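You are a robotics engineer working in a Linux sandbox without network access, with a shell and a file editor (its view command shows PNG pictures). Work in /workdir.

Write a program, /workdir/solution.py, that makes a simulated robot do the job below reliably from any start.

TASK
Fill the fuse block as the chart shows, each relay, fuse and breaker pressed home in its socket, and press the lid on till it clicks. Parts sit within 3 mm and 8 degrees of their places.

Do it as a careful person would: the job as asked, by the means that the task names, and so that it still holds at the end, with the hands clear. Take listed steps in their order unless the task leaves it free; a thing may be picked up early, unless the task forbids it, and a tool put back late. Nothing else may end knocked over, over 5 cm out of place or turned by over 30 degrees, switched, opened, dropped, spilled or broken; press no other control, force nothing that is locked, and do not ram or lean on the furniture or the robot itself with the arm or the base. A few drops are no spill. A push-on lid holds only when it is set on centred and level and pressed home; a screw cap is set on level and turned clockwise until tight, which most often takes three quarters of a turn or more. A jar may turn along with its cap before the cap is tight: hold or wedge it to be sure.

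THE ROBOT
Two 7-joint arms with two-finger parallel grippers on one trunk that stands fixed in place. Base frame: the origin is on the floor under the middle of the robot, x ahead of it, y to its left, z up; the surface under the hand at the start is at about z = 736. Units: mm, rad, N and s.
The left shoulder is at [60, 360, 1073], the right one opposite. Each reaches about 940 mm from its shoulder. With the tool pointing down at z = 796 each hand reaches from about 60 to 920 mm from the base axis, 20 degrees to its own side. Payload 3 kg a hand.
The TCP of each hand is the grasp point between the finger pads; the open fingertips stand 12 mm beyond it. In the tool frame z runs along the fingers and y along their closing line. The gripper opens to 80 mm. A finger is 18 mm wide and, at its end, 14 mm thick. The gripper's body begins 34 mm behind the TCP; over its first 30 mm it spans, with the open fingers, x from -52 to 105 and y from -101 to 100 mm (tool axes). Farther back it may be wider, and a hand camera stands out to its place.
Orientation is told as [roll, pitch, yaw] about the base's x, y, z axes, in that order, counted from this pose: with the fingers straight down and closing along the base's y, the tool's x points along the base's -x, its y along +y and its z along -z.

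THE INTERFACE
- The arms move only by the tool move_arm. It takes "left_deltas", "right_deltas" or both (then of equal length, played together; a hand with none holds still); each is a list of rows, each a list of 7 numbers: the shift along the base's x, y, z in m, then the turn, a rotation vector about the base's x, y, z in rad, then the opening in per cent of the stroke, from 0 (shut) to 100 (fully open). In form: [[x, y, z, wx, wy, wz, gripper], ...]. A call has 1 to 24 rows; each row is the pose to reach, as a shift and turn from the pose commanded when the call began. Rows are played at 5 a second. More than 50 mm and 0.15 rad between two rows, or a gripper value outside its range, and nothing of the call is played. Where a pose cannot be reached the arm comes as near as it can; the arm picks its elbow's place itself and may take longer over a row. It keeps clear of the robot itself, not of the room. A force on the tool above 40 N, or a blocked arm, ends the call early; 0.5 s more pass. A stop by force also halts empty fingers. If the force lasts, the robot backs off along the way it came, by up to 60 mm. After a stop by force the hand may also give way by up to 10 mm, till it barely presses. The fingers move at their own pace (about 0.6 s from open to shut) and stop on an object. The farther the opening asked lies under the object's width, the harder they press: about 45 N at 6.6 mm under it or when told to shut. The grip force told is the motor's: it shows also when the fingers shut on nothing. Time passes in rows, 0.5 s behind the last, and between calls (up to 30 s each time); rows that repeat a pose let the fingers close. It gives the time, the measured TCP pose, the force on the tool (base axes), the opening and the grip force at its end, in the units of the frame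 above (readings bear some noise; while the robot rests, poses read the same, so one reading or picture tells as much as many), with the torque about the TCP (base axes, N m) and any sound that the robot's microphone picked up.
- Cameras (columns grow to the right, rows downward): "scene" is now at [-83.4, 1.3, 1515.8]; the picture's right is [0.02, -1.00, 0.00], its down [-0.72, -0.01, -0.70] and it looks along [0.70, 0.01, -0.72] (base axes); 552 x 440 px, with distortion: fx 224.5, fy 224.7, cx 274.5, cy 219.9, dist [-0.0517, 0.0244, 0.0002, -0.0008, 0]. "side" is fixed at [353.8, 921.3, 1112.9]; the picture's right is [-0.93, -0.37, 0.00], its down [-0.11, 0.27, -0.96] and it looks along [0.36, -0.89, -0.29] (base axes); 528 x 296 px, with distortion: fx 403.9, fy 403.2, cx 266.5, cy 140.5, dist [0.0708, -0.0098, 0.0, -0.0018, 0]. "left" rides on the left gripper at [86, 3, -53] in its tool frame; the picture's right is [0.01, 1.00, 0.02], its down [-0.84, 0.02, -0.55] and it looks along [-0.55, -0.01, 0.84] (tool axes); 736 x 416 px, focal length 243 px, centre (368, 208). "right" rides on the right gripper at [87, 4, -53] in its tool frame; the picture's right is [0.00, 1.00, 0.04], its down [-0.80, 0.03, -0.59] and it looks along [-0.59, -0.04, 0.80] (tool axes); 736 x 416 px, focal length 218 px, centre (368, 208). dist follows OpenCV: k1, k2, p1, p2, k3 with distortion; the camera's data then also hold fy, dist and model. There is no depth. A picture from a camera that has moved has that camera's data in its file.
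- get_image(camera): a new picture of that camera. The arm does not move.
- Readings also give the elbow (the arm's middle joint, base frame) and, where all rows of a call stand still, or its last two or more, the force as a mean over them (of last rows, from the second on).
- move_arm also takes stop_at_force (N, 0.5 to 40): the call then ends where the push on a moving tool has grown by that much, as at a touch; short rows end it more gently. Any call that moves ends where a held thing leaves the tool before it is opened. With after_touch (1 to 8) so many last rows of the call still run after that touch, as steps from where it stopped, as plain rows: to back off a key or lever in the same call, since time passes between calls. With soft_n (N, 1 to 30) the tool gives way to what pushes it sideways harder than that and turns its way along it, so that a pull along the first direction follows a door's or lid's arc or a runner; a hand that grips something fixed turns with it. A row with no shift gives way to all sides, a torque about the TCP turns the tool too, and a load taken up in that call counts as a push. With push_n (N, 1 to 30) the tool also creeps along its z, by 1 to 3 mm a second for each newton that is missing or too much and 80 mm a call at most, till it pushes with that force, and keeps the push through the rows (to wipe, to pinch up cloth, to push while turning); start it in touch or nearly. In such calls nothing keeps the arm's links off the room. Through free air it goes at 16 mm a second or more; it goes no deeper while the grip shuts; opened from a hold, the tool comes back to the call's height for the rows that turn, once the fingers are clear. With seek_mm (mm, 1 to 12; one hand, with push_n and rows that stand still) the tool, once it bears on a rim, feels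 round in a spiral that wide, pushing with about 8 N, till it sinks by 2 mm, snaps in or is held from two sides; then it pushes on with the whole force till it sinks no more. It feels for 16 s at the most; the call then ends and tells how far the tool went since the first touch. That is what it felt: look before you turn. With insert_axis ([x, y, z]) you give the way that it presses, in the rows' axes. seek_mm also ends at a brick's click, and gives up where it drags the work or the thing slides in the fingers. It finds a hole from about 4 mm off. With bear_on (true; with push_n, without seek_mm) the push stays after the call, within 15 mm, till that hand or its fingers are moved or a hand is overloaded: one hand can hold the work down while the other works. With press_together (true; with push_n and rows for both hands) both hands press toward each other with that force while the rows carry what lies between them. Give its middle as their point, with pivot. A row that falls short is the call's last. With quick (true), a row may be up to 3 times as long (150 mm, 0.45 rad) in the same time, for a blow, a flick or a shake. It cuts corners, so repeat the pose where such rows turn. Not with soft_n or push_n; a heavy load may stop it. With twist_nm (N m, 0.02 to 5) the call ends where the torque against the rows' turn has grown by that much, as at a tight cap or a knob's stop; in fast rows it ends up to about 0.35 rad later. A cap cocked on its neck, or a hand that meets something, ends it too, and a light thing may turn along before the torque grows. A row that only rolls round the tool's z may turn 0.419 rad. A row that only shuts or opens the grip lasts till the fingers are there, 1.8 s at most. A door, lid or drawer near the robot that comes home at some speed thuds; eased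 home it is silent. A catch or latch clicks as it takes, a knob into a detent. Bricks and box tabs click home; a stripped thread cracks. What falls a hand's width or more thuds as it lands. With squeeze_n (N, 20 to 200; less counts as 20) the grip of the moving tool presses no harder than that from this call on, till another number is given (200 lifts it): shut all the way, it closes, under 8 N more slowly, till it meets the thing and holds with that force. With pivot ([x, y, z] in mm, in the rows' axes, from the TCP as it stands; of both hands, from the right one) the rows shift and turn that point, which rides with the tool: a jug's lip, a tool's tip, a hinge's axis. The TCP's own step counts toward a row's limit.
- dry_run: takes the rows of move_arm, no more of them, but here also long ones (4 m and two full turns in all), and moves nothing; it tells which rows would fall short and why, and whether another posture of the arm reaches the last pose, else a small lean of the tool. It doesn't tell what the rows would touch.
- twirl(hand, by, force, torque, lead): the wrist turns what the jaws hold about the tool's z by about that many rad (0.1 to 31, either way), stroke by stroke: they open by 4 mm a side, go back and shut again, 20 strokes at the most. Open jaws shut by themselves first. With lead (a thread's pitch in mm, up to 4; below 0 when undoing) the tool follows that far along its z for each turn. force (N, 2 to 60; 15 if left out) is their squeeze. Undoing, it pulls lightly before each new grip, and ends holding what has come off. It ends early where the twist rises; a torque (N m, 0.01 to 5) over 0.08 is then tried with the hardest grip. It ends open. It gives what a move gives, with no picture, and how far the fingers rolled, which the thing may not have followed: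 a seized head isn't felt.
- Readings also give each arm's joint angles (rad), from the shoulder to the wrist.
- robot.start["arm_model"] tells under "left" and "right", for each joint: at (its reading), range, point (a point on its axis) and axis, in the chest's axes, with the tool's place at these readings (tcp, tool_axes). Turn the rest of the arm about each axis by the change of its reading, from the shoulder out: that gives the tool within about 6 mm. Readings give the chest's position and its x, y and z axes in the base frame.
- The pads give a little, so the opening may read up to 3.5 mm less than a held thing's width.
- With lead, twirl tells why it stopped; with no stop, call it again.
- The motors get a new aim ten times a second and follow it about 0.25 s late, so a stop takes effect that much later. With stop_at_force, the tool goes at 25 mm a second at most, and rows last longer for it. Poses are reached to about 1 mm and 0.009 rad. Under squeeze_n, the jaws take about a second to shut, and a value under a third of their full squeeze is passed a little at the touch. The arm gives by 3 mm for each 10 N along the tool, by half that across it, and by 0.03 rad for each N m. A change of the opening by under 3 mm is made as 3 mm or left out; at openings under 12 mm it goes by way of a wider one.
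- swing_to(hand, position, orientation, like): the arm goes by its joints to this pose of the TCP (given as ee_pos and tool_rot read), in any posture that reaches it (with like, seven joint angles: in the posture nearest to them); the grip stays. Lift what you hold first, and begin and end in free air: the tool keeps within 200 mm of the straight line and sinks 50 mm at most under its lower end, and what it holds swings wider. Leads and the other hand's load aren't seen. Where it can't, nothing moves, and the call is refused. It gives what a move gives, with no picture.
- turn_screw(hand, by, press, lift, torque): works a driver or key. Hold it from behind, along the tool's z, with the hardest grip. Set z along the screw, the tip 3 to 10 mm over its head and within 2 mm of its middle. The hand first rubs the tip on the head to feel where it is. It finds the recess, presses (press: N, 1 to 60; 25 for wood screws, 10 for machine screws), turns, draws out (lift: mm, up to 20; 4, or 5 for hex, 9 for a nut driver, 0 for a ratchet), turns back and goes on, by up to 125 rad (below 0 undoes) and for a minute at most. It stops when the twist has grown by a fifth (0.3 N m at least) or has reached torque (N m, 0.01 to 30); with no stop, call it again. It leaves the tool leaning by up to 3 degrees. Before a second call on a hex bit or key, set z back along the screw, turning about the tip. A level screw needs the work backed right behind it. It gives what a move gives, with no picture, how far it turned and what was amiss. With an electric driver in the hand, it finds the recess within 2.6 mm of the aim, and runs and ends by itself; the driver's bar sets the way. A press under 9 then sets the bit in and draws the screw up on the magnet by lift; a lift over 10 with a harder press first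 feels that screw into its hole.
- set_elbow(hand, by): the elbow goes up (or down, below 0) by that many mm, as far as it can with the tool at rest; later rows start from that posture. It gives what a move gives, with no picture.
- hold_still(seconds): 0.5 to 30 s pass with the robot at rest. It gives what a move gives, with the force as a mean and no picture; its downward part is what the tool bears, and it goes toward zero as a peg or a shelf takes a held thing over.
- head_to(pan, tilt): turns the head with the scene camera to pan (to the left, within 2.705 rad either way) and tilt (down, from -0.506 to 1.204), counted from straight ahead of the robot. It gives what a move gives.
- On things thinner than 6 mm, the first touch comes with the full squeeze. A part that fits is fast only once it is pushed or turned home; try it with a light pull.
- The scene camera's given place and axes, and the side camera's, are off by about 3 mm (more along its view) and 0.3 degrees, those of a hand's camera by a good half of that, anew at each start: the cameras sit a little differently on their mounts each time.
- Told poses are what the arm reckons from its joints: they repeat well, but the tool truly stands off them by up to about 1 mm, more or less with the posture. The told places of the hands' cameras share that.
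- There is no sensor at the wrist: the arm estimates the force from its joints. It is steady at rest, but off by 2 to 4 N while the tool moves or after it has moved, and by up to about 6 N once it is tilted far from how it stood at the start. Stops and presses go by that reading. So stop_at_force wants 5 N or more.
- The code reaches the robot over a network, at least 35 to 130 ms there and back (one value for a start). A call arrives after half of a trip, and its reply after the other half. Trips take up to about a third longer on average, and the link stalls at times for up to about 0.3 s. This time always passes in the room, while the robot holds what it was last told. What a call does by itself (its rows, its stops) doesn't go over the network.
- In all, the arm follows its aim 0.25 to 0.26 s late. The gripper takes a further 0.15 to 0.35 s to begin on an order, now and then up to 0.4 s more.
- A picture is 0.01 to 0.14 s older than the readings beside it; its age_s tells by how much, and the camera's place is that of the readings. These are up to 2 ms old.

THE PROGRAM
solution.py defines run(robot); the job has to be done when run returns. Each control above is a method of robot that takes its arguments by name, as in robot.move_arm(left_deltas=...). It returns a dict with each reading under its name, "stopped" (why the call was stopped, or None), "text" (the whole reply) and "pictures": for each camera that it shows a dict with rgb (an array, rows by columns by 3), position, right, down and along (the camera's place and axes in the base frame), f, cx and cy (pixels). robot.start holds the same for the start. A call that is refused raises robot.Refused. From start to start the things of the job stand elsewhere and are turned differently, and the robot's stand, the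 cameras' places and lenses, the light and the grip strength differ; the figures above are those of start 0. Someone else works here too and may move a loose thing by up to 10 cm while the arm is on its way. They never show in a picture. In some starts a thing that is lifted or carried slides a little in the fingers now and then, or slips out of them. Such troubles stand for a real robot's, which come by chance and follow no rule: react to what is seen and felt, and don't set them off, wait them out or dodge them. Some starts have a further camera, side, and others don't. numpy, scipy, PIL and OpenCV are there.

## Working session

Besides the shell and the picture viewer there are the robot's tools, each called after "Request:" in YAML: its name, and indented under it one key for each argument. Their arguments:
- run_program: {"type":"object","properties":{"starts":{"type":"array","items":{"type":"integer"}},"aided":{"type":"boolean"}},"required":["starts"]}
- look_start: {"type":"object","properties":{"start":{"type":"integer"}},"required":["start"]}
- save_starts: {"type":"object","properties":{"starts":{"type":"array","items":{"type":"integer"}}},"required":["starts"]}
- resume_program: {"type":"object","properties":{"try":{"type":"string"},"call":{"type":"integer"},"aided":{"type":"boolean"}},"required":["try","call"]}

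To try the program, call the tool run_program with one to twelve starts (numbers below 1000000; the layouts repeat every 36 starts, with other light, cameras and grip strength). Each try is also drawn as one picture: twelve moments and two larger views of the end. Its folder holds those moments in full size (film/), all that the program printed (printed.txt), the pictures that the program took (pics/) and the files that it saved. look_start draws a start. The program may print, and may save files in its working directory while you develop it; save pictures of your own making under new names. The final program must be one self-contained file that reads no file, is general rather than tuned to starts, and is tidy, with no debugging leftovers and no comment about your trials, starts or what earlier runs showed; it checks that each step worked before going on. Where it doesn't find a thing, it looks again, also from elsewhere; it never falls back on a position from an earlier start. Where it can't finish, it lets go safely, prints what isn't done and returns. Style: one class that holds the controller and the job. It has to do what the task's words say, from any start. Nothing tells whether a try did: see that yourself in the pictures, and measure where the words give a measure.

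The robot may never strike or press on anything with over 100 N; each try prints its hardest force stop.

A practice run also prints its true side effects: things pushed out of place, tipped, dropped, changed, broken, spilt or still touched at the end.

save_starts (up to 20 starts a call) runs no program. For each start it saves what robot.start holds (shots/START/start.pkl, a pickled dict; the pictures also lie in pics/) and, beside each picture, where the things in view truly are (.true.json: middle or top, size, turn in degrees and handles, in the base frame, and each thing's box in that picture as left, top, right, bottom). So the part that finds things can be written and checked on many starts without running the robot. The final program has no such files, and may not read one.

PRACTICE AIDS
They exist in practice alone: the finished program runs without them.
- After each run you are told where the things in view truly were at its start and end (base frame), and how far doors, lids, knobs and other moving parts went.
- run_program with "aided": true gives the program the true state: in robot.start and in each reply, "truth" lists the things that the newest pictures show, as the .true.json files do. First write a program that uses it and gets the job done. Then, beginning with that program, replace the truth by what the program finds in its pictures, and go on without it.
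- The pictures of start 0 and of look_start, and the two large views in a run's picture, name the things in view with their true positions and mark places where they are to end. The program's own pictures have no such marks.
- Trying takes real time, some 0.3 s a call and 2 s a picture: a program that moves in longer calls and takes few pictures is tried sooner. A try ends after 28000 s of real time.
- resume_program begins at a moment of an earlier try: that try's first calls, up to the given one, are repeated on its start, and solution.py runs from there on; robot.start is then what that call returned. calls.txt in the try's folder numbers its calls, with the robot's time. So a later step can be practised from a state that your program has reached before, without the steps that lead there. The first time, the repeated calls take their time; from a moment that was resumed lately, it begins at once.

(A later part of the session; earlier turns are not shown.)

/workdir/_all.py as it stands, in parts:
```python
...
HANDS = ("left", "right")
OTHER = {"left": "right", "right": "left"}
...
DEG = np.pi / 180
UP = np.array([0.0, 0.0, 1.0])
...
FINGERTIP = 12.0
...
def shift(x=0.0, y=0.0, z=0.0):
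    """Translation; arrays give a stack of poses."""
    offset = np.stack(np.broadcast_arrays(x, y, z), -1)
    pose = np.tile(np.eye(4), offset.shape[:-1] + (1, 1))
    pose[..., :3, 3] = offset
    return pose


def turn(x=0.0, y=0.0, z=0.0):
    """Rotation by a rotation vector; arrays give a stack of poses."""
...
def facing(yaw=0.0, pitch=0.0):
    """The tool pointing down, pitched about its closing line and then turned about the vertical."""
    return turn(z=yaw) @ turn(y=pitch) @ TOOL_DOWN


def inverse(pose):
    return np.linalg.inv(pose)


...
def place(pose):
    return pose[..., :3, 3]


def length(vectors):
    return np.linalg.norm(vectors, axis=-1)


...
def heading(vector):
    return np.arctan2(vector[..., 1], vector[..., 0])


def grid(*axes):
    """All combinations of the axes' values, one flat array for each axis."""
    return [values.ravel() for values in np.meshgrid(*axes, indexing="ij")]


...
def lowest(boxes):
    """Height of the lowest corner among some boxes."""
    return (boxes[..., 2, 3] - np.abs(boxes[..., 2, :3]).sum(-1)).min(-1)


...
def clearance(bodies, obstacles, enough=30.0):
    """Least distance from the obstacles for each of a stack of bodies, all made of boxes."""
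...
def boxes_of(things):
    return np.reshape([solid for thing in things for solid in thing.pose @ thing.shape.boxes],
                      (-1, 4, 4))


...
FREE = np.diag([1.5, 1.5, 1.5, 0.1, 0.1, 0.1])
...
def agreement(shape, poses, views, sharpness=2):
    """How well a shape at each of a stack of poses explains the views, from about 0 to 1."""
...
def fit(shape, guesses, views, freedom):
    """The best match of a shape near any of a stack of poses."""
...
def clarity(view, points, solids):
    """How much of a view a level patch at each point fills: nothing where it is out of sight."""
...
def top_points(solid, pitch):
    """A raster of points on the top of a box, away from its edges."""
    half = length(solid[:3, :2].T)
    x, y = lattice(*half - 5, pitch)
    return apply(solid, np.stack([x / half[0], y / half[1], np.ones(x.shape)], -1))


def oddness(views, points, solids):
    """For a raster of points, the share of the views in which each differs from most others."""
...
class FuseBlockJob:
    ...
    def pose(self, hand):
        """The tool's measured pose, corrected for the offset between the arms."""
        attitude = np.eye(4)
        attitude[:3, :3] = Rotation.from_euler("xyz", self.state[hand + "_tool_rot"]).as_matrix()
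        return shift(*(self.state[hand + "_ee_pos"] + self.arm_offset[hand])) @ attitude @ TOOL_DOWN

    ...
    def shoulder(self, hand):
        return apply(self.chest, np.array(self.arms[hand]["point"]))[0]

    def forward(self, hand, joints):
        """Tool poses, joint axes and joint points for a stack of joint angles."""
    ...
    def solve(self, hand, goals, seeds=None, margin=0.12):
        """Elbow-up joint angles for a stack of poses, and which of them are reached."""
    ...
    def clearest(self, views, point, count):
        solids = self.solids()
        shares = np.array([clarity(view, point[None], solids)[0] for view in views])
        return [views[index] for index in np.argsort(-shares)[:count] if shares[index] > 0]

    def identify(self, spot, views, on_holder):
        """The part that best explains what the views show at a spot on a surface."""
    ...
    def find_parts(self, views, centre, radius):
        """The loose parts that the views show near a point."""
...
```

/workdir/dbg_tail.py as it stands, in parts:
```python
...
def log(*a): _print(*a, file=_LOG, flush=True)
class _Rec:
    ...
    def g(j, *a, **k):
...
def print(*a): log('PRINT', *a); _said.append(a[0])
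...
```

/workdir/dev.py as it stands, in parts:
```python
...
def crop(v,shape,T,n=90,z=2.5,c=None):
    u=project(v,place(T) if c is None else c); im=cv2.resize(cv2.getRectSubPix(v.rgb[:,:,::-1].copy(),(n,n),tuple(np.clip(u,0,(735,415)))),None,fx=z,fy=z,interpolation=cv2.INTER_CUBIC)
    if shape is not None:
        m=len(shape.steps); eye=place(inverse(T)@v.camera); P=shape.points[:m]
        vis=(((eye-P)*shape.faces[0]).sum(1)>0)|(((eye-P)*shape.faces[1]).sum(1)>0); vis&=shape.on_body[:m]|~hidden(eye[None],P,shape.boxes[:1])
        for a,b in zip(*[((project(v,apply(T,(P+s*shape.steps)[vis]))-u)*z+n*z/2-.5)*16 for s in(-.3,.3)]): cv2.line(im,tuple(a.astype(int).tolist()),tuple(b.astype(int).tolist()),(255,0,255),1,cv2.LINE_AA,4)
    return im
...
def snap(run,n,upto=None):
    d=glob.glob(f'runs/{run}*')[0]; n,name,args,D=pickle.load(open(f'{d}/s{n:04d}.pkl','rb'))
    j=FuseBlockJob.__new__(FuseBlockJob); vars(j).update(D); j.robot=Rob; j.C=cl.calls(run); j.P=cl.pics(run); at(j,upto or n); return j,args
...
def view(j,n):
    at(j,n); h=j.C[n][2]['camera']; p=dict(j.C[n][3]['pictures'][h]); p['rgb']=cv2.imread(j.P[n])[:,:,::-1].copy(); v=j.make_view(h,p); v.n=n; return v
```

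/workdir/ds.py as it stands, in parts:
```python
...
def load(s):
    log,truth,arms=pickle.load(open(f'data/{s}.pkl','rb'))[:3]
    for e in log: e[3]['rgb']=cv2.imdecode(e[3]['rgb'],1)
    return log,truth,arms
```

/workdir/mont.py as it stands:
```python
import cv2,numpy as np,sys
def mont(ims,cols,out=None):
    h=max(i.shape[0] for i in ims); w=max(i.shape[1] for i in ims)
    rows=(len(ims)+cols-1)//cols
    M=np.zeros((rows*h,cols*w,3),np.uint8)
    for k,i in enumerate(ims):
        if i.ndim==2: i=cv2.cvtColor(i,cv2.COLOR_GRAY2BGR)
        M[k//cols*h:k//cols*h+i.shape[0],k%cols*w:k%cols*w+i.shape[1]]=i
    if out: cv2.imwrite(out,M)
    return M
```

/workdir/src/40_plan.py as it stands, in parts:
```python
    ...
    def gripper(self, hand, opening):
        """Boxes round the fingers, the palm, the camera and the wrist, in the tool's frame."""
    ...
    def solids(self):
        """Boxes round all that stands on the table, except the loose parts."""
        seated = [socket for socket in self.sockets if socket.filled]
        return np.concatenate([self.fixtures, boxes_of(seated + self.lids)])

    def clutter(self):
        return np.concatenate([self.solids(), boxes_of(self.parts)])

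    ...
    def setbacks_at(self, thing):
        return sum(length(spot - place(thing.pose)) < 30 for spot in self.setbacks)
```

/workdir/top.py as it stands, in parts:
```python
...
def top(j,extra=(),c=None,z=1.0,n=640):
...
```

```bash
cd /workdir && grep -c REFUSED runs/020*/log.txt; cat > t12.py <<'E'
from dev import *
import re,json
for run in sys.argv[1:]:
    d=glob.glob(f'runs/{run}*')[0]; L=open(d+'/log.txt').read().splitlines()
    sn=sorted(int(f[-8:-4]) for f in glob.glob(d+'/s0*.pkl'))
    j,_=snap(run,sn[1]); C=j.C
    print(run,'ground',place(j.ground),heading(j.ground[:,0])/DEG)
    for i,l in enumerate(L):
        if 'REFUSED' in l:
            n=int(re.search(r'#(\d+)',l)[1]); 
            nx=[m for m in range(n+1,n+5) if m in C and C[m][1]=='swing_to']
            h=C[nx[0]][2]['hand']; m=n-1
            while m not in C or C[m][1]=='get_image': m-=1
            q0=np.array(C[m][3][h+'_joint angles']); q1=np.array(C[nx[min(2,len(nx)-1)]][2]['like'])
            P=place(j.forward(h,np.linspace(q0,q1,9))[0])
            print(L[i-1][:60],l.strip()[:50]); print('  ',q0,q1); print('  ',P[[0,2,4,6,8]].round().tolist(), 'other',C[m][3][OTHER[h]+'_ee_pos'])
E
python t12.py 020_start5 020_start25 020_start33 020_start6; python - <<'E'
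import json,glob
f=glob.glob('shots/5/**/*scene*.true.json',recursive=True)[0]
for t in json.load(open(f)): print(t if 'fuse' not in t['name'] and 'relay' not in t['name'] else (t['name'],t.get('tilt'),t.get('size')))
E
```

```text
runs/020_start25/log.txt:5
runs/020_start33/log.txt:5
runs/020_start5/log.txt:10
runs/020_start6/log.txt:5
020_start5 ground [706.62 -33.11 731.86] -11.171942032277153
   249 #131   hand_over left [4] #132 swing_to REFUSED it found no way there; nothi
   [ 0.78  0.34 -0.07  2.31 -0.27  0.37  0.99] [ 0.43  0.45  0.09  2.19  1.66  0.77 -2.52]
   [[473.0, 1.0, 846.0], [480.0, 26.0, 832.0], [480.0, 31.0, 824.0], [489.0, 17.0, 828.0], [520.0, -0.0, 847.0]] other [379.9, -429.9, 979.3]
   332 #179   hand_over left [4] #180 swing_to REFUSED it found no way there; nothi
   [ 0.94  0.22 -0.11  2.52 -0.35  0.3   1.15] [ 0.86  0.49 -0.01  2.06 -0.36  0.85 -0.63]
   [[386.0, 1.0, 847.0], [404.0, -7.0, 839.0], [419.0, -14.0, 832.0], [433.0, -20.0, 827.0], [445.0, -24.0, 822.0]] other [379.7, -430.3, 979.6]
   538 #300   hand_over left [4] #301 swing_to REFUSED it found no way there; nothi
   [ 1.    0.08 -0.43  2.76 -0.36  0.17  0.94] [ 0.43  0.45  0.09  2.19  1.66  0.77 -2.52]
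   [[401.0, 126.0, 846.0], [441.0, 135.0, 837.0], [458.0, 116.0, 825.0], [477.0, 65.0, 823.0], [520.0, -0.0, 847.0]] other [379.9, -430.1, 980.0]
   778 #433   hand_over left [4] #434 swing_to REFUSED it found no way there; nothi
   [ 0.95  0.45 -0.01  2.12 -0.24  0.44  0.89] [ 0.43  0.45  0.09  2.19  1.66  0.77 -2.52]
   [[420.0, -121.0, 846.0], [445.0, -70.0, 832.0], [459.0, -36.0, 825.0], [480.0, -17.0, 830.0], [520.0, -0.0, 847.0]] other [379.7, -430.1, 979.3]
  1021 #572   hand_over right [4] #573 swing_to REFUSED it found no way there; nothi
   [ 0.67  0.14 -0.25  2.69 -0.23  0.17  0.66] [ 0.43  0.45  0.09  2.19  1.66  0.77 -2.52]
   [[460.0, -175.0, 846.0], [480.0, -172.0, 833.0], [484.0, -138.0, 822.0], [493.0, -75.0, 823.0], [520.0, 0.0, 847.0]] other [380.2, 429.9, 979.8]
  1193 #671   hand_over right [4] #672 swing_to REFUSED it found no way there; nothi
   [ 0.35  0.67 -0.56  1.83  0.25  0.83  1.94] [ 0.43  0.45  0.09  2.19  1.66  0.77 -2.52]
   [[679.0, -478.0, 846.0], [663.0, -339.0, 820.0], [630.0, -209.0, 816.0], [582.0, -94.0, 828.0], [520.0, 0.0, 847.0]] other [380.5, 429.9, 980.3]
  1314 #737   hand_over right [4] #738 swing_to REFUSED it found no way there; nothi
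   [ 0.7   0.14 -0.28  2.68 -0.22  0.18  0.65] [ 0.43  0.45  0.09  2.19  1.66  0.77 -2.52]
   [[462.0, -176.0, 846.0], [481.0, -172.0, 834.0], [485.0, -137.0, 822.0], [493.0, -75.0, 823.0], [520.0, 0.0, 847.0]] other [380.4, 429.9, 980.2]
  1367 #767   hand_over left [4] #768 swing_to REFUSED it found no way there; nothi
   [ 0.54  0.2  -0.1   2.57 -0.26  0.23  0.7 ] [ 0.43  0.45  0.09  2.19  1.66  0.77 -2.52]
   [[486.0, 150.0, 847.0], [495.0, 147.0, 834.0], [493.0, 118.0, 823.0], [497.0, 64.0, 825.0], [520.0, -0.0, 847.0]] other [379.6, -429.7, 979.9]
  1424 #801   hand_over right [4] #802 swing_to REFUSED it found no way there; nothi
   [-0.    0.24 -0.14  2.5  -0.24  0.26  0.82] [ 0.52  0.29 -0.04  2.44 -0.88  0.4  -1.15]
   [[553.0, -430.0, 847.0], [554.0, -351.0, 840.0], [543.0, -275.0, 834.0], [522.0, -205.0, 829.0], [493.0, -140.0, 824.0]] other [380.1, 430.1, 980.4]
  1768 #1006   hand_over right [4] #1007 swing_to REFUSED it found no way there; noth
   [ 0.77  0.3  -0.09  2.38 -0.27  0.33  0.93] [ 0.43  0.45  0.09  2.19  1.66  0.77 -2.52]
   [[472.0, -26.0, 847.0], [482.0, -47.0, 833.0], [481.0, -47.0, 824.0], [489.0, -27.0, 827.0], [520.0, 0.0, 847.0]] other [380.2, 430.2, 980.2]
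020_start25 ground [653.78 271.45 738.13] 11.480655550842357
   387 #198   hand_over right [4] #199 swing_to REFUSED it found no way there; nothi
   [ 0.46  0.17 -0.12  2.6  -0.18  0.21  0.51] [-0.14  0.27  0.4   2.73 -0.3  -0.16 -3.3 ]
   [[502.0, -200.0, 852.0], [496.0, -201.0, 840.0], [489.0, -199.0, 832.0], [482.0, -196.0, 827.0], [475.0, -190.0, 828.0]] other [380.0, 430.0, 980.2]
   523 #276   hand_over right [4] #277 swing_to REFUSED it found no way there; nothi
   [ 0.91  0.19 -0.07  2.53 -0.37  0.32  1.19] [ 0.43  0.44  0.09  2.19  1.65  0.77 -2.51]
   [[375.0, -1.0, 852.0], [413.0, -25.0, 840.0], [435.0, -31.0, 831.0], [464.0, -17.0, 834.0], [520.0, 0.0, 853.0]] other [380.3, 429.6, 979.9]
   605 #321   hand_over right [4] #322 swing_to REFUSED it found no way there; nothi
   [ 0.94  0.18 -0.09  2.54 -0.37  0.31  1.19] [ 0.43  0.44  0.09  2.19  1.65  0.77 -2.51]
   [[372.0, -1.0, 853.0], [411.0, -25.0, 841.0], [434.0, -32.0, 831.0], [464.0, -18.0, 834.0], [520.0, 0.0, 853.0]] other [380.2, 429.6, 979.8]
   862 #462   hand_over right [4] #463 swing_to REFUSED it found no way there; nothi
   [ 0.98  0.5  -0.02  2.   -0.26  0.56  1.2 ] [ 0.43  0.44  0.09  2.19  1.65  0.77 -2.51]
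   [[421.0, 149.0, 852.0], [442.0, 96.0, 838.0], [457.0, 58.0, 834.0], [480.0, 31.0, 839.0], [520.0, 0.0, 853.0]] other [379.7, 430.1, 980.0]
  1074 #581   hand_over right [4] #582 swing_to REFUSED it found no way there; nothi
   [ 0.37  0.41 -0.05  2.17 -0.23  0.44  0.92] [ 0.43  0.44  0.09  2.19  1.65  0.77 -2.51]
   [[618.0, -176.0, 853.0], [586.0, -147.0, 838.0], [554.0, -104.0, 832.0], [529.0, -52.0, 836.0], [520.0, 0.0, 853.0]] other [380.3, 429.8, 980.3]
020_start33 ground [716.13 -38.32 749.68] 0.08257736665221428
   232 #116   hand_over right [4] #117 swing_to REFUSED it found no way there; nothi
   [ 0.47  0.3  -0.03  2.28 -0.31  0.56  1.7 ] [ 0.62  0.46 -0.01  2.02 -0.3   0.93 -0.57]
   [[550.0, -143.0, 864.0], [547.0, -125.0, 858.0], [542.0, -108.0, 853.0], [536.0, -92.0, 849.0], [528.0, -75.0, 846.0]] other [380.0, 429.9, 980.1]
   725 #389   hand_over left [4] #390 swing_to REFUSED it found no way there; nothi
   [ 0.65  0.45 -0.02  2.02 -0.26  0.67  1.68] [ 0.44  0.41  0.08  2.2   1.64  0.77 -2.48]
   [[558.0, 19.0, 865.0], [530.0, 21.0, 851.0], [511.0, 14.0, 848.0], [507.0, 4.0, 854.0], [520.0, -0.0, 865.0]] other [379.7, -429.9, 979.3]
   780 #419   hand_over right [4] #420 swing_to REFUSED it found no way there; nothi
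   [ 0.59  0.13  0.01  2.62 -0.01  0.23  0.  ] [ 0.44  0.41  0.08  2.2   1.64  0.77 -2.48]
   [[449.0, -98.0, 865.0], [464.0, -101.0, 852.0], [472.0, -83.0, 843.0], [486.0, -45.0, 846.0], [520.0, 0.0, 865.0]] other [380.5, 429.7, 979.4]
  1042 #562   hand_over right [4] #563 swing_to REFUSED it found no way there; nothi
   [ 0.69  0.23 -0.04  2.43 -0.27  0.36  0.89] [ 0.44  0.41  0.08  2.2   1.64  0.77 -2.48]
   [[473.0, -50.0, 865.0], [481.0, -63.0, 851.0], [481.0, -56.0, 843.0], [490.0, -30.0, 846.0], [520.0, 0.0, 865.0]] other [380.5, 429.9, 979.9]
  1264 #668   hand_over left [4] #669 swing_to REFUSED it found no way there; nothi
   [ 0.74  0.3  -0.02  2.31 -0.28  0.41  0.97] [ 0.44  0.41  0.08  2.2   1.64  0.77 -2.48]
   [[477.0, -0.0, 865.0], [482.0, 22.0, 851.0], [481.0, 27.0, 843.0], [490.0, 15.0, 847.0], [520.0, -0.0, 865.0]] other [379.7, -429.9, 980.0]
020_start6 ground [572.38 -28.67 744.7 ] 0.5738612480807663
   285 #148   hand_over left [4] #149 swing_to REFUSED it found no way there; nothi
   [ 1.31  0.25 -0.68  2.45 -0.02  0.56  1.91] [ 0.57  0.26  0.07  2.45  1.87  0.75 -2.64]
   [[459.0, 104.0, 859.0], [433.0, 91.0, 841.0], [413.0, 64.0, 834.0], [407.0, 30.0, 841.0], [420.0, -0.0, 860.0]] other [380.6, -430.8, 980.3]
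   387 #205   hand_over right [4] #206 swing_to REFUSED it found no way there; nothi
   [ 0.85  0.21 -0.05  2.45 -0.36  0.4   1.31] [ 0.57  0.26  0.07  2.45  1.87  0.75 -2.64]
   [[410.0, -4.0, 860.0], [407.0, -29.0, 846.0], [395.0, -33.0, 839.0], [394.0, -18.0, 844.0], [420.0, 0.0, 860.0]] other [379.9, 430.3, 979.1]
   466 #250   hand_over right [4] #251 swing_to REFUSED it found no way there; nothi
   [ 0.92  0.06 -0.12  2.7  -0.44  0.28  1.2 ] [ 0.57  0.26  0.07  2.45  1.87  0.75 -2.64]
   [[351.0, -50.0, 859.0], [371.0, -70.0, 847.0], [373.0, -67.0, 838.0], [382.0, -38.0, 841.0], [420.0, 0.0, 860.0]] other [379.6, 430.2, 979.9]
   722 #391   hand_over right [4] #392 swing_to REFUSED it found no way there; nothi
   [ 0.73 -0.05 -0.37  2.83 -0.55  0.27  1.36] [ 0.57  0.26  0.07  2.45  1.87  0.75 -2.64]
   [[407.0, -206.0, 862.0], [418.0, -196.0, 852.0], [411.0, -154.0, 842.0], [406.0, -83.0, 842.0], [420.0, 0.0, 860.0]] other [380.1, 430.1, 979.7]
  1062 #577   hand_over right [4] #578 swing_to REFUSED it found no way there; nothi
   [ 0.89  0.13 -0.01  2.59 -0.41  0.34  1.27] [ 0.57  0.26  0.07  2.45  1.87  0.75 -2.64]
   [[348.0, -1.0, 859.0], [366.0, -29.0, 846.0], [368.0, -37.0, 838.0], [379.0, -21.0, 842.0], [420.0, 0.0, 860.0]] other [379.5, 430.5, 979.6]Traceback (most recent call last):
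  File "<stdin>", line 3, in <module>
TypeError: string indices must be integers, not 'str'
```

View /workdir/runs/020_start5/film.png

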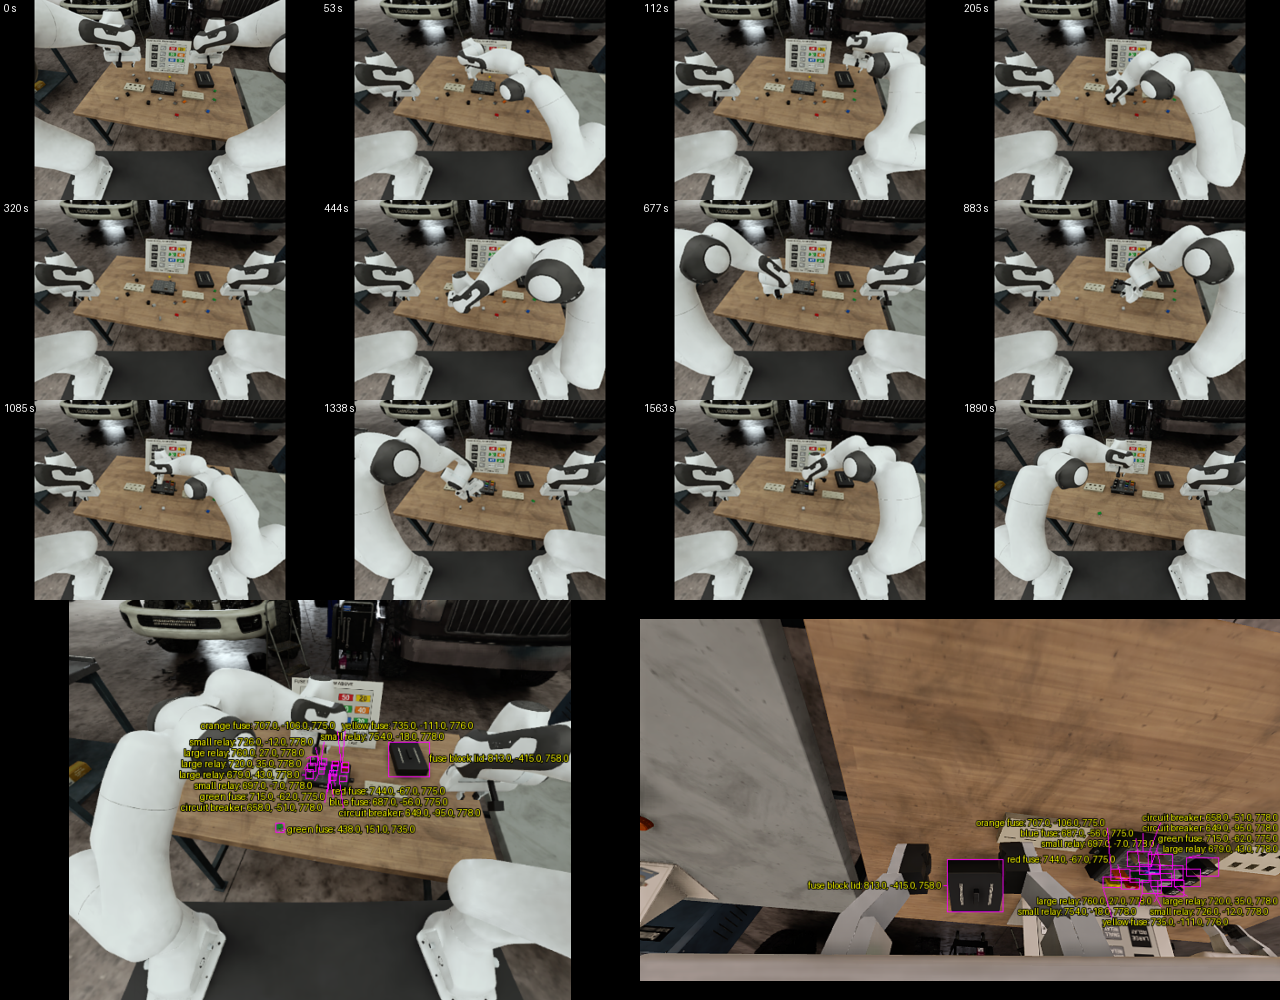

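```bash
cd /workdir && sed -n 146,152p runs/020_start5/calls.txt | cut -c1-150; cat > solution.py <<'E'
def run(robot):
    for i in range(16):
        r=robot.move_arm(right_deltas=[[0,0,-0.001,0,0,0,0]]*3)
        print(i,r['right_ee_pos'],r['right_wrist_force'],r.get('heard'),str(r['stopped'])[:60])
        if r.get('heard') or r['stopped']: break
E
```

```text
146 280.5 s move_arm
147 282.4 s move_arm
148 284.5 s move_arm
149 287.1 s move_arm
150 288.8 s move_arm
151 289.9 s move_arm
152 291.1 s move_arm
```

Request:
resume_program:
  try: "020_start5"
  call: 149
  aided: true

```text
start 5: the program ran to its end; ended at 307 s after 16 calls; force stops 0; side effects: pdc small is still touched; picture: runs/021_start5/film.png
truly, at the start (base frame, mm): large relay middle [632.0, 268.0, 744.0], turned -49.0 degrees; large relay middle [813.0, 213.0, 744.0], turned -23.0 degrees; large relay middle [539.0, 96.0, 744.0], turned 78.0 degrees; small relay middle [580.0, 2.0, 738.0], turned 26.0 degrees; small relay middle [897.0, 257.0, 738.0], turned -120.0 degrees; small relay middle [835.0, 97.0, 738.0], turned 126.0 degrees; small relay middle [588.0, 360.0, 738.0], turned 1.0 degrees; red fuse middle [421.0, -122.0, 735.0], turned 75.0 degrees; green fuse middle [677.0, -480.0, 735.0], turned -38.0 degrees; blue fuse middle [460.0, -360.0, 735.0], turned -38.0 degrees; circuit breaker middle [543.0, -123.0, 736.0], turned -131.0 degrees; yellow fuse middle [866.0, -102.0, 735.0], turned -161.0 degrees; orange fuse middle [557.0, -193.0, 735.0], turned -50.0 degrees; green fuse middle [568.0, -444.0, 735.0], turned 48.0 degrees; circuit breaker middle [751.0, -205.0, 736.0], turned -135.0 degrees; fuse block lid middle [813.0, -415.0, 758.0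], turned 179.0 degrees
truly, at the end (base frame, mm): large relay middle [632.0, 268.0, 744.0], turned -49.0 degrees; large relay middle [813.0, 213.0, 744.0], turned -23.0 degrees; large relay middle [539.0, 96.0, 744.0], turned 78.0 degrees; small relay middle [513.0, 50.0, 738.0], turned 30.0 degrees; small relay middle [897.0, 257.0, 738.0], turned -120.0 degrees; small relay middle [755.0, -17.0, 782.0], turned 79.0 degrees; small relay middle [588.0, 360.0, 738.0], turned 1.0 degrees; red fuse middle [421.0, -122.0, 735.0], turned 75.0 degrees; green fuse middle [677.0, -480.0, 735.0], turned -38.0 degrees; blue fuse middle [460.0, -360.0, 735.0], turned -38.0 degrees; circuit breaker middle [543.0, -123.0, 736.0], turned -131.0 degrees; yellow fuse middle [866.0, -102.0, 735.0], turned -161.0 degrees; orange fuse middle [557.0, -193.0, 735.0], turned -50.0 degrees; green fuse middle [568.0, -444.0, 735.0], turned 48.0 degrees; circuit breaker middle [658.0, -51.0, 778.0], turned 79.0 degrees; fuse block lid middle [813.0, -415.0, 758.0], turned 179.0 degrees
0 [755.4, -16.9, 801.9] [4.0, -0.2, 2.7] None None
1 [755.4, -16.9, 801.9] [2.5, -2.7, 5.0] None None
2 [755.4, -16.8, 801.9] [1.8, -3.0, 6.6] None None
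3 [755.4, -16.8, 801.9] [1.2, -3.3, 8.2] None None
4 [755.4, -16.8, 801.9] [0.5, -3.9, 9.9] None None
5 [755.4, -16.8, 801.9] [-0.4, -4.2, 11.8] None None
6 [755.4, -16.8, 801.9] [-0.7, -2.3, 12.9] None None
7 [755.4, -16.8, 801.9] [-2.1, -4.7, 15.0] None None
8 [755.4, -16.8, 801.9] [-2.0, -3.6, 16.3] None None
9 [755.5, -16.8, 801.9] [-3.3, -5.5, 18.6] None None
10 [755.4, -16.8, 801.8] [-3.7, -4.2, 19.8] None None
11 [755.4, -16.8, 801.8] [-4.3, -4.8, 21.3] None None
12 [755.5, -16.8, 801.8] [-5.1, -5.1, 23.0] None None
13 [755.5, -16.8, 801.8] [-6.1, -5.2, 24.9] None None
14 [755.4, -16.8, 801.8] [-4.6, -5.4, 25.4] None None
15 [755.5, -16.7, 801.7] [-8.5, -7.9, 28.4] None None
```

```bash
cd /workdir && cat > solution.py <<'E'
def run(robot):
    def p(i,r): print(i,r['right_ee_pos'],r['right_wrist_force'],r['right_wrist_torque'],r.get('heard'),str(r['stopped'])[:60]); return r.get('heard') or r['stopped']
    r=robot.move_arm(right_deltas=[[0,0,-0.002*min(i,7),0,0,0,0] for i in range(1,10)]); p('a',r)
    for i in range(10):
        f=r['right_wrist_force']
        r=robot.move_arm(right_deltas=[[f[0]*0.00015,f[1]*0.00015,-0.001,0,0,0,0]]*3)
        if p(i,r): break
E
```

```text
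(no output)
```

Request:
resume_program:
  try: "020_start5"
  call: 149
  aided: true

```text
start 5: the program ran to its end; ended at 296 s after 6 calls; force stops 0; side effects: pdc small is still touched; picture: runs/022_start5/film.png
truly, at the start (base frame, mm): large relay middle [632.0, 268.0, 744.0], turned -49.0 degrees; large relay middle [813.0, 213.0, 744.0], turned -23.0 degrees; large relay middle [539.0, 96.0, 744.0], turned 78.0 degrees; small relay middle [580.0, 2.0, 738.0], turned 26.0 degrees; small relay middle [897.0, 257.0, 738.0], turned -120.0 degrees; small relay middle [835.0, 97.0, 738.0], turned 126.0 degrees; small relay middle [588.0, 360.0, 738.0], turned 1.0 degrees; red fuse middle [421.0, -122.0, 735.0], turned 75.0 degrees; green fuse middle [677.0, -480.0, 735.0], turned -38.0 degrees; blue fuse middle [460.0, -360.0, 735.0], turned -38.0 degrees; circuit breaker middle [543.0, -123.0, 736.0], turned -131.0 degrees; yellow fuse middle [866.0, -102.0, 735.0], turned -161.0 degrees; orange fuse middle [557.0, -193.0, 735.0], turned -50.0 degrees; green fuse middle [568.0, -444.0, 735.0], turned 48.0 degrees; circuit breaker middle [751.0, -205.0, 736.0], turned -135.0 degrees; fuse block lid middle [813.0, -415.0, 758.0], turned 179.0 degrees
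truly, at the end (base frame, mm): large relay middle [632.0, 268.0, 744.0], turned -49.0 degrees; large relay middle [813.0, 213.0, 744.0], turned -23.0 degrees; large relay middle [539.0, 96.0, 744.0], turned 78.0 degrees; small relay middle [513.0, 50.0, 738.0], turned 30.0 degrees; small relay middle [897.0, 257.0, 738.0], turned -120.0 degrees; small relay middle [754.0, -17.0, 778.0], turned 79.0 degrees; small relay middle [588.0, 360.0, 738.0], turned 1.0 degrees; red fuse middle [421.0, -122.0, 735.0], turned 75.0 degrees; green fuse middle [677.0, -480.0, 735.0], turned -38.0 degrees; blue fuse middle [460.0, -360.0, 735.0], turned -38.0 degrees; circuit breaker middle [543.0, -123.0, 736.0], turned -131.0 degrees; yellow fuse middle [866.0, -102.0, 735.0], turned -161.0 degrees; orange fuse middle [557.0, -193.0, 735.0], turned -50.0 degrees; green fuse middle [568.0, -444.0, 735.0], turned 48.0 degrees; circuit breaker middle [658.0, -51.0, 778.0], turned 79.0 degrees; fuse block lid middle [813.0, -415.0, 758.0], turned 179.0 degrees
a [755.5, -16.8, 801.9] [-7.2, -7.3, 25.3] [-0.21, 0.02, 0.09] None None
0 [755.2, -17.0, 801.6] [-1.8, -3.3, 22.8] [-0.04, -0.06, 0.1] None None
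1 [755.2, -17.0, 801.5] [-2.3, -3.7, 24.8] [-0.04, -0.01, 0.1] None None
2 [755.1, -17.4, 801.1] [-2.5, -2.0, 25.4] [-0.1, -0.03, 0.11] None None
3 [755.1, -17.4, 801.1] [-3.4, -2.8, 27.6] [-0.1, 0.02, 0.13] None None
4 [755.0, -17.4, 797.9] [0.3, -1.2, 22.9] [-0.15, -0.17, 0.08] snap None
```

```bash
cd /workdir && python - <<'E'
import json,glob,collections
D=collections.defaultdict(list)
for f in glob.glob('shots/*/**/*scene*.true.json',recursive=True):
    J=json.load(open(f))
    for t in J['things'] if 'things' in J else list(J.values())[0]:
        D[t['name'].split()[-1] if 'relay' not in t['name'] else t['name']].append(t.get('tilt'))
for k,v in D.items(): print(k,sorted(collections.Counter(v).items(),key=lambda x:-x[1])[:12])
E
cat top.py; grep -n "survey" runs/020_start25/log.txt | cut -c1-100;  grep -n -m3 "cannot be reached" runs/020_start33/log.txt | cut -c1-200; grep "advance <large relay \[84" runs/020_start33/log.txt | cut -c1-200 | tail -2; ls runs/020_start33/s*.pkl | tail -3
```

```text
large relay [(90, 116), (101, 2), (93, 1), (92, 1)]
small relay [(90, 157), (0, 2), (103, 1)]
fuse [(87, 234), (92, 1), (1, 1), (0, 1), (86, 1), (99, 1), (73, 1)]
breaker [(91, 78), (84, 1)]
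lid [(0, 40)]
from dev import *
def top(j,extra=(),c=None,z=1.0,n=640):
    im=np.full((n,n,3),255,np.uint8); c=place(j.ground) if c is None else c
    K=np.array(list(product((-1,1),repeat=3)))
    for B,col in [(j.solids(),(90,90,90)),(boxes_of(j.parts),(200,80,0))]+[(e,(0,0,255) if i==0 else (0,160,0)) for i,e in enumerate(extra)]:
        for b in B:
            P=apply(b,K); u=np.c_[n/2-(P[:,1]-c[1])*z,n/2-(P[:,0]-c[0])*z].astype(int)
            for a in range(8):
                for d in(1,2,4):
                    if a&d==0: cv2.line(im,tuple(u[a].tolist()),tuple(u[a|d].tolist()),col,1)
    return im
7:    62 #47 survey 250 [<n=6>, <n=10>, <n=14> +7]
432:  1328 #731  survey 200
437:  1375 #752  survey 300
447:  1480 #782  survey 180
452:  1519 #804  survey 250
126:   414 #218  advance RAISED the large relay cannot be reached
127:PRINT Setback: the large relay cannot be reached.
387:  1164 #630  advance RAISED the large relay cannot be reached
  1531 #764  advance <large relay [842.5  -4.3 763.6] ax[-0.95, 0.3, 0.0] hue 32/0.04 score=0.65> <large relay [671.5  36.5 804.8] ax[0.0, 0.0, 1.0] hue 37/0.07>
  1552 #769  advance <large relay [842.4  -4.4 763.6] ax[-0.96, 0.3, 0.0] hue 35/0.04 score=0.65> <large relay [671.5  36.5 804.8] ax[0.0, 0.0, 1.0] hue 37/0.07>
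runs/020_start33/s0755.pkl
runs/020_start33/s0760.pkl
runs/020_start33/s0765.pkl
```

```bash
cd /workdir && cat > t13.py <<'E'
from top import *
j,_=snap('020_start33',765); a=top(j,c=np.array([800,-20,0]),z=1.5,n=500)
ns=[n for n in j.P if 765<n<770]; V=[view(j,n) for n in ns]; p=j.parts[-1]
ims=[a]+[crop(V[0],None,p.pose,n=250,z=2)]
print([ (q.shape.name,place(q.pose)) for q in j.parts], j.shoulder('left'))
j,_=snap('020_start25',731); ns=[n for n in j.P if 731<n<753]; V=[view(j,n) for n in ns]
c=np.array([704,-72,762.]); b=top(j,c=np.array([680,100,0]),z=0.8,n=500)
W=j.clearest(V,c,2) or V[-3:]; ims+=[b]+[crop(v,None,shift(*c),n=250,z=2) for v in W[:2]]
print([place(s) for s in j.surfaces], [v.n for v in W])
cv2.imwrite('v/a.png',np.vstack([np.hstack(ims[:3]),np.hstack((ims[3:]+[a*0]*3)[:3])]))
E
python t13.py; grep find_holder runs/020_start25/log.txt | cut -c1-200
```

```text
[('large relay', array([842.47,  -4.26, 763.65]))] [  59.89  359.82 1073.1 ]
[array([653.78, 271.45, 737.63]), array([653.78, 271.45, 760.28]), array([565.6 , 514.09, 747.62]), array([667.17,  13.88, 747.62])] [748]
   121 #69  find_holder left [<n=6>, <n=10>, <n=14> +17] -> <shape [565.6 514.1 738.1] ax[0.0, 0.0, 1.0] score=0.67>  (0.1s)
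   121 #69  find_holder right [<n=6>, <n=10>, <n=14> +17] -> <shape [667.2  13.9 738.1] ax[0.0, 0.0, 1.0] score=0.51>  (0.2s)
```

View /workdir/v/a.png

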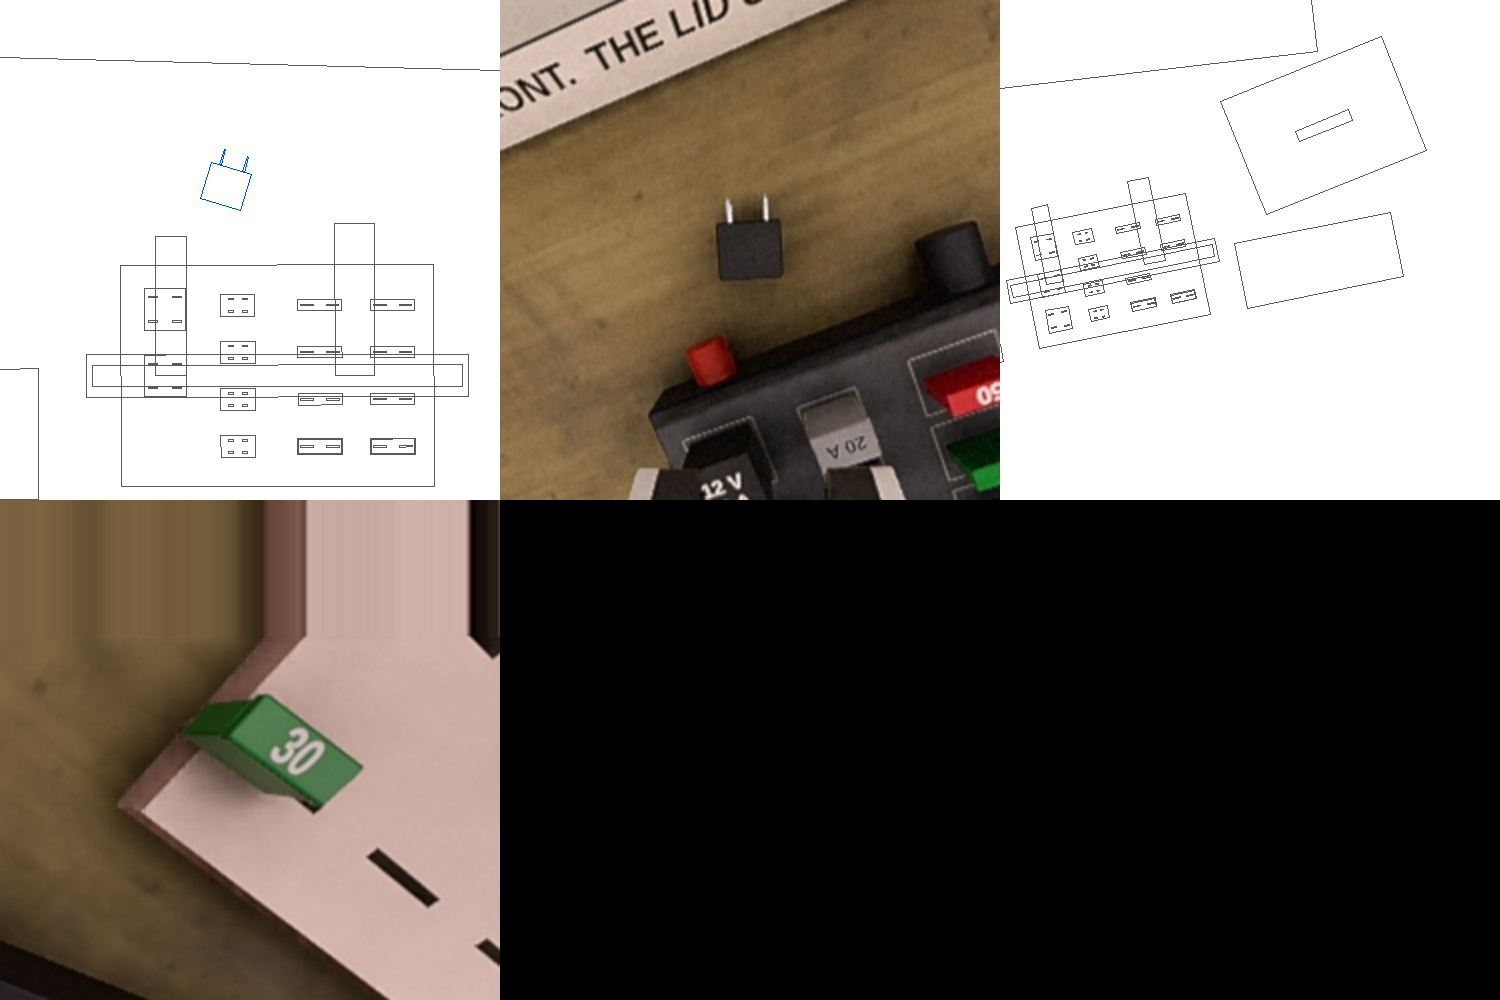

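```bash
cd /workdir && cat > t14.py <<'E'
from top import *
j,_=snap('020_start25',731); ns=[n for n in j.P if 731<n<753]; V=[view(j,n) for n in ns]
c=np.array([704,-72,762.]); pts=top_points(j.surfaces[3],3)+3*UP; odd=oddness(V,pts,j.solids()); near=length((pts-c)[...,:2])<25
print(ndimage.gaussian_filter(odd,1.3)[near].max(), [round(float(clarity(v,c[None],j.solids())[0]),2) for v in V])
p=j.identify(np.array([704,-72,757.]),j.clearest(V,c,3),True); print(p.shape.name,place(p.pose),p.pose[:3,2],p.score)
print([(q.shape.name,place(q.pose),q.score) for q in j.find_parts(V,c,100)])
for run,n,c in (('020_start33',765,None),('019_start7',439,None),('019_start8',260,None),('019_start34',278,None)):
    j,_=snap(run,n); t=max(j.parts,key=lambda p:(j.setbacks_at(p))); j.parts=[p for p in j.parts if p is not t]
    own=boxes_of([t]); top_=1/np.abs(inverse(own[0])[:3,2]).max(); spot=place(t.pose)+top_*UP
    print(run,t.shape.name,place(t.pose),[round(length((place(t.pose)-j.shoulder(h))[:2])) for h in HANDS])
    for h in HANDS:
        b=heading(spot-j.shoulder(h))
        lean,side,roll=grid(np.arange(0,61,5)*DEG,np.arange(-60,61,20)*DEG,np.arange(-180,180,15)*DEG)
        R=turn(z=b+side)@turn(y=-lean)@facing(roll); S=shift(*spot)@R@shift(z=-FINGERTIP); S=shift(z=spot[2]-lowest(S[:,None]@j.gripper(h,0)[:4]))@S
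        ok=j.solve(h,S,margin=0.05)[1]; g=clearance(S[:,None]@j.gripper(h,0),j.clutter())
        o=[i for i in np.argsort(-g) if ok[i]][:4]; print('  ',h,ok.sum(),(ok&(g>1)).sum(),[(round(lean[i]/DEG),round(side[i]/DEG),round(roll[i]/DEG),round(g[i])) for i in o])
E
python t14.py; sed -n 432,460p runs/020_start25/log.txt | cut -c1-170
```

```text
0.9642370474391031 [0.0, 0.0, 0.0, 0.0, 0.0, 0.0, 0.0, 1.55, 0.0, 0.0]
small relay [720.98 -71.07 768.87] [ 0.21 -0.98  0.  ] 0.4364286519337875
[]
020_start33 large relay [842.47  -4.26 763.65] [863, 860]
   left 897 18 [(30, -40, -135, 6), (20, 0, -150, 6), (30, -40, -105, 5), (30, -40, -120, 5)]
   right 990 31 [(25, 40, 150, 15), (30, 40, 150, 14), (25, 40, 135, 12), (35, 40, 135, 10)]
019_start7 breaker [ 475.64 -125.23  742.2 ] [639, 478]
   left 1885 1512 [(0, -40, 165, 30), (60, 60, -90, 30), (0, -60, -165, 30), (0, -60, -150, 30)]
   right 1637 1469 [(25, -40, -45, 30), (25, -40, 90, 30), (25, -40, 75, 30), (25, -40, 60, 30)]
019_start8 small relay [801.73 159.11 741.85] [768, 905]
   left 2068 920 [(25, -60, -150, 23), (25, -60, -135, 22), (25, -60, -165, 21), (20, -60, -150, 21)]
   right 0 0 []
019_start34 fuse [459.76 124.56 754.26] [464, 628]
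   left 1607 1452 [(25, 0, 0, 30), (25, 40, 15, 30), (25, 60, -135, 30), (25, 60, -150, 30)]
   right 1864 1521 [(20, -60, 45, 30), (20, -40, -90, 30), (20, -40, -75, 30), (20, -40, -60, 30)]
  1328 #731  survey 200
  1375 #752   find_lid [<n=733>, <n=735>, <n=737> +7] -> <lid [835.1   8.1 760.5] ax[0.0, 0.0, 1.0] score=0.60>  (0.9s)
          <lid [835.1   8.1 760.5] ax[0.0, 0.0, 1.0] score=0.60>
  1328 #731 attempt -> True  (31.5s)
  1375 #752 attempt 300
  1375 #752  survey 300
  1443 #774   find_lid [<n=755>, <n=757>, <n=759> +7] -> <lid [834.1   7.4 760.5] ax[0.0, 0.0, 1.0] score=0.60>  (0.5s)
          <lid [834.1   7.4 760.5] ax[0.0, 0.0, 1.0] score=0.60>
          <fuse [704.4 -72.1 768.5] ax[0.0, 0.0, 1.0] hue 120/0.47 score=0.41>
  1375 #752 attempt -> True  (28.8s)
  1443 #774 attempt
  1443 #774  inspect [704.4 -72.1 768.5] 155 50 -> []  (2.5s)
  1475 #778  inspect [704.4 -72.1 768.5] 260 170 -> []  (1.9s)
  1443 #774 attempt -> True  (4.3s)
  1480 #782 attempt 180
  1480 #782  survey 180
  1519 #804   find_lid [<n=785>, <n=787>, <n=789> +7] -> <lid [833.5   7.3 760.5] ax[0.0, 0.0, 1.0] score=0.48>  (0.2s)
          <lid [833.5   7.3 760.5] ax[0.0, 0.0, 1.0] score=0.48>
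  1480 #782 attempt -> True  (31.7s)
  1519 #804 attempt 250
  1519 #804  survey 250
  1590 #826   find_lid [<n=807>, <n=809>, <n=811> +7] -> <lid [834.2   7.4 760.5] ax[0.0, 0.0, 1.0] score=0.54>  (0.4s)
          <lid [834.2   7.4 760.5] ax[0.0, 0.0, 1.0] score=0.54>
  1519 #804 attempt -> True  (31.3s)
Traceback (most recent call last):
  File "solution.py", line 1456, in run
    j = FuseBlockJob(_Rec(robot)); j.run()
                                   ~~~~~^^
  File "solution.py", line 1345, in run
```

```bash
cd /workdir && cat > t15.py <<'E'
from top import *
j,_=snap('020_start25',774); t=j.parts[0]; ns=[n for n in j.P if 774<n<783]+[748]; V=[view(j,n) for n in ns]
ims=[];r2=[]
for v in V:
    f=fit(t.shape,t.pose[None],[v],FREE); print(v.n,agreement(t.shape,t.pose[None],[v]),f.score,place(f.pose),place(v.camera))
    ims.append(crop(v,t.shape,t.pose,n=120,z=2.5)); w=Record(**vars(v)); w.rgb=np.uint8(255*np.dstack(v.paints)); r2.append(crop(w,None,t.pose,n=120,z=2.5))
print(j.neutral)
cv2.imwrite('v/a.png',np.vstack([np.hstack(ims),np.hstack(r2)]))
I=j.identify
def ident(*a):
    p=I(*a); print('  ',a[0],p.shape.name,place(p.pose),p.pose[:3,2],round(p.score,2)); return p
j.identify=ident; j.find_parts(V[:2],place(t.pose),50)
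E
python t15.py
```

```text
776 [0.35] 0.6426774387209688 [703.94 -72.01 768.39] [703.33 -73.37 926.97]
778 [0.2] 0.45701065691428255 [703.44 -72.18 768.43] [ 742.97 -140.64  906.8 ]
780 [0.34] 0.41959653397939545 [704.39 -72.24 767.57] [ 703.65  -72.03 1032.07]
782 [0.32] 0.34870458977642027 [704.45 -72.11 767.63] [ 702.48 -203.19  997.1 ]
748 [0.2] 0.39061972783359356 [704.03 -72.42 768.42] [ 762.43 -145.02  923.51]
{'left': array([97., 88., 85.]), 'right': array([91., 80., 83.])}
   [707.8  -84.93 738.13] small relay [716.7  -64.24 751.21] [ 0.06 -0.16 -0.99] 0.42
   [703.3  -73.68 757.12] small relay [717.02 -64.23 768.98] [ 0.16 -0.99  0.  ] 0.43
   [703.26 -58.38 757.12] small relay [716.91 -64.14 768.98] [ 0.18 -0.98  0.  ] 0.43
```

View /workdir/v/a.png

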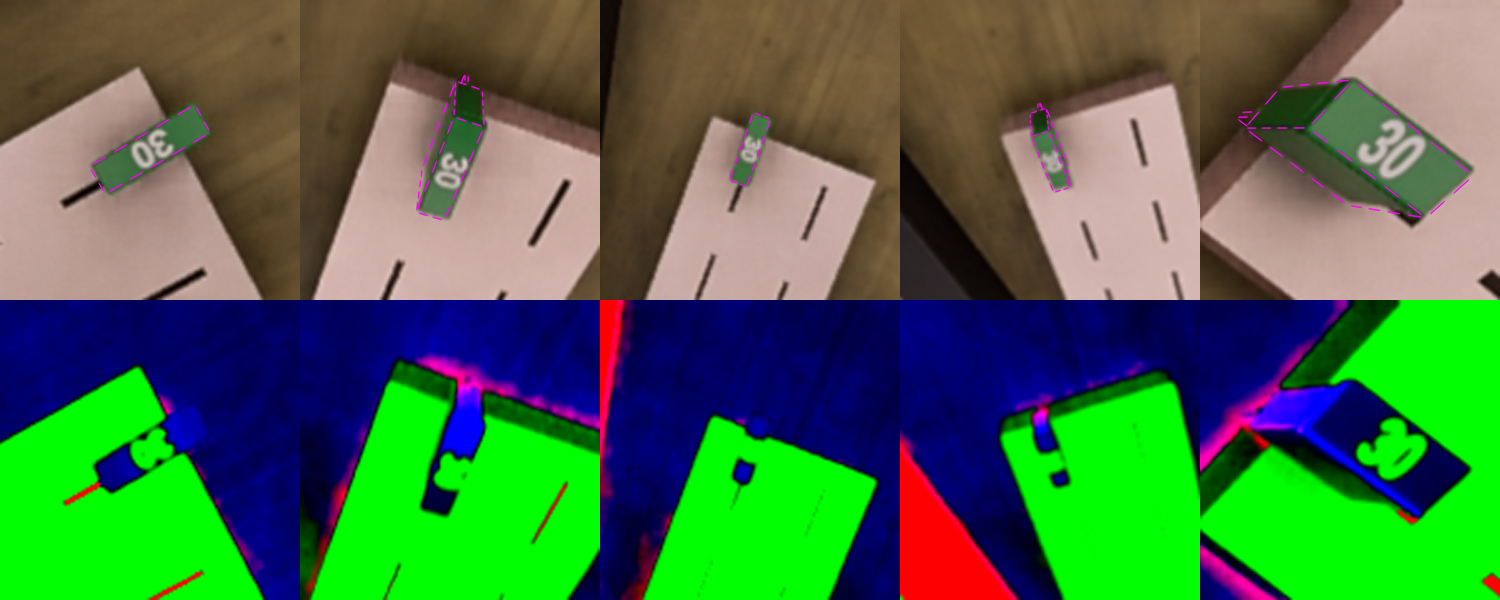

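```bash
cd /workdir && cat > t14.py <<'E'
from top import *
for run,n,c in (('019_start7',439,None),('019_start8',260,None),('019_start34',278,None)):
  j,_=snap(run,n); A=list(j.parts)
  for t in [p for p in A if min(length((place(p.pose)-j.shoulder(h))[:2]) for h in HANDS)>850]:
    j.parts=[p for p in A if p is not t]
    own=boxes_of([t]); top_=1/np.abs(inverse(own[0])[:3,2]).max(); spot=place(t.pose)+top_*UP
    print(run,t.shape.name,place(t.pose),[round(length((place(t.pose)-j.shoulder(h))[:2])) for h in HANDS],clearance(own[None],j.solids(),200))
    for h in HANDS:
        b=heading(spot-j.shoulder(h))
        lean,side,roll=grid(np.arange(0,61,10)*DEG,np.arange(-60,61,30)*DEG,np.arange(-180,180,15)*DEG)
        R=turn(z=b+side)@turn(y=-lean)@facing(roll); S=shift(*spot)@R@shift(*(np.clip(R[:,2,:2]/0.15,-1,1)*(7,11)).T,-FINGERTIP)
        ok=j.solve(h,S)[1]; g=clearance(S[:,None]@j.gripper(h,0),j.clutter())
        o=[i for i in np.argsort(-g) if ok[i]][:4]; print('  ',h,ok.sum(),(ok&(g>1)).sum(),[(round(lean[i]/DEG),round(side[i]/DEG),round(roll[i]/DEG),round(g[i])) for i in o])
E
python t14.py
```

```text
019_start7 fuse [868.63  19.92 740.59] [878, 894] [37.44]
   left 162 4 [(50, -30, -120, 7), (40, -30, -150, 4), (40, -30, -165, 4), (40, 0, 165, 4)]
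   right 0 0 []
019_start8 large relay [883.93 149.42 748.11] [850, 969] [51.71]
   left 306 83 [(30, -30, -150, 29), (30, -30, -165, 28), (40, -30, -165, 25), (20, 0, 0, 24)]
   right 0 0 []
019_start8 breaker [890.42  89.93 739.88] [873, 944] [30.42]
   left 184 0 [(40, -30, -165, -1), (40, -30, -150, -7), (40, 0, -135, -9), (40, -30, -120, -9)]
   right 0 0 []
019_start34 breaker [892.14 -62.16 754.91] [933, 884] [30.25]
   left 0 0 []
   right 158 10 [(40, 0, 135, 11), (50, 30, 105, 10), (50, 30, 90, 9), (50, 30, 120, 7)]
```

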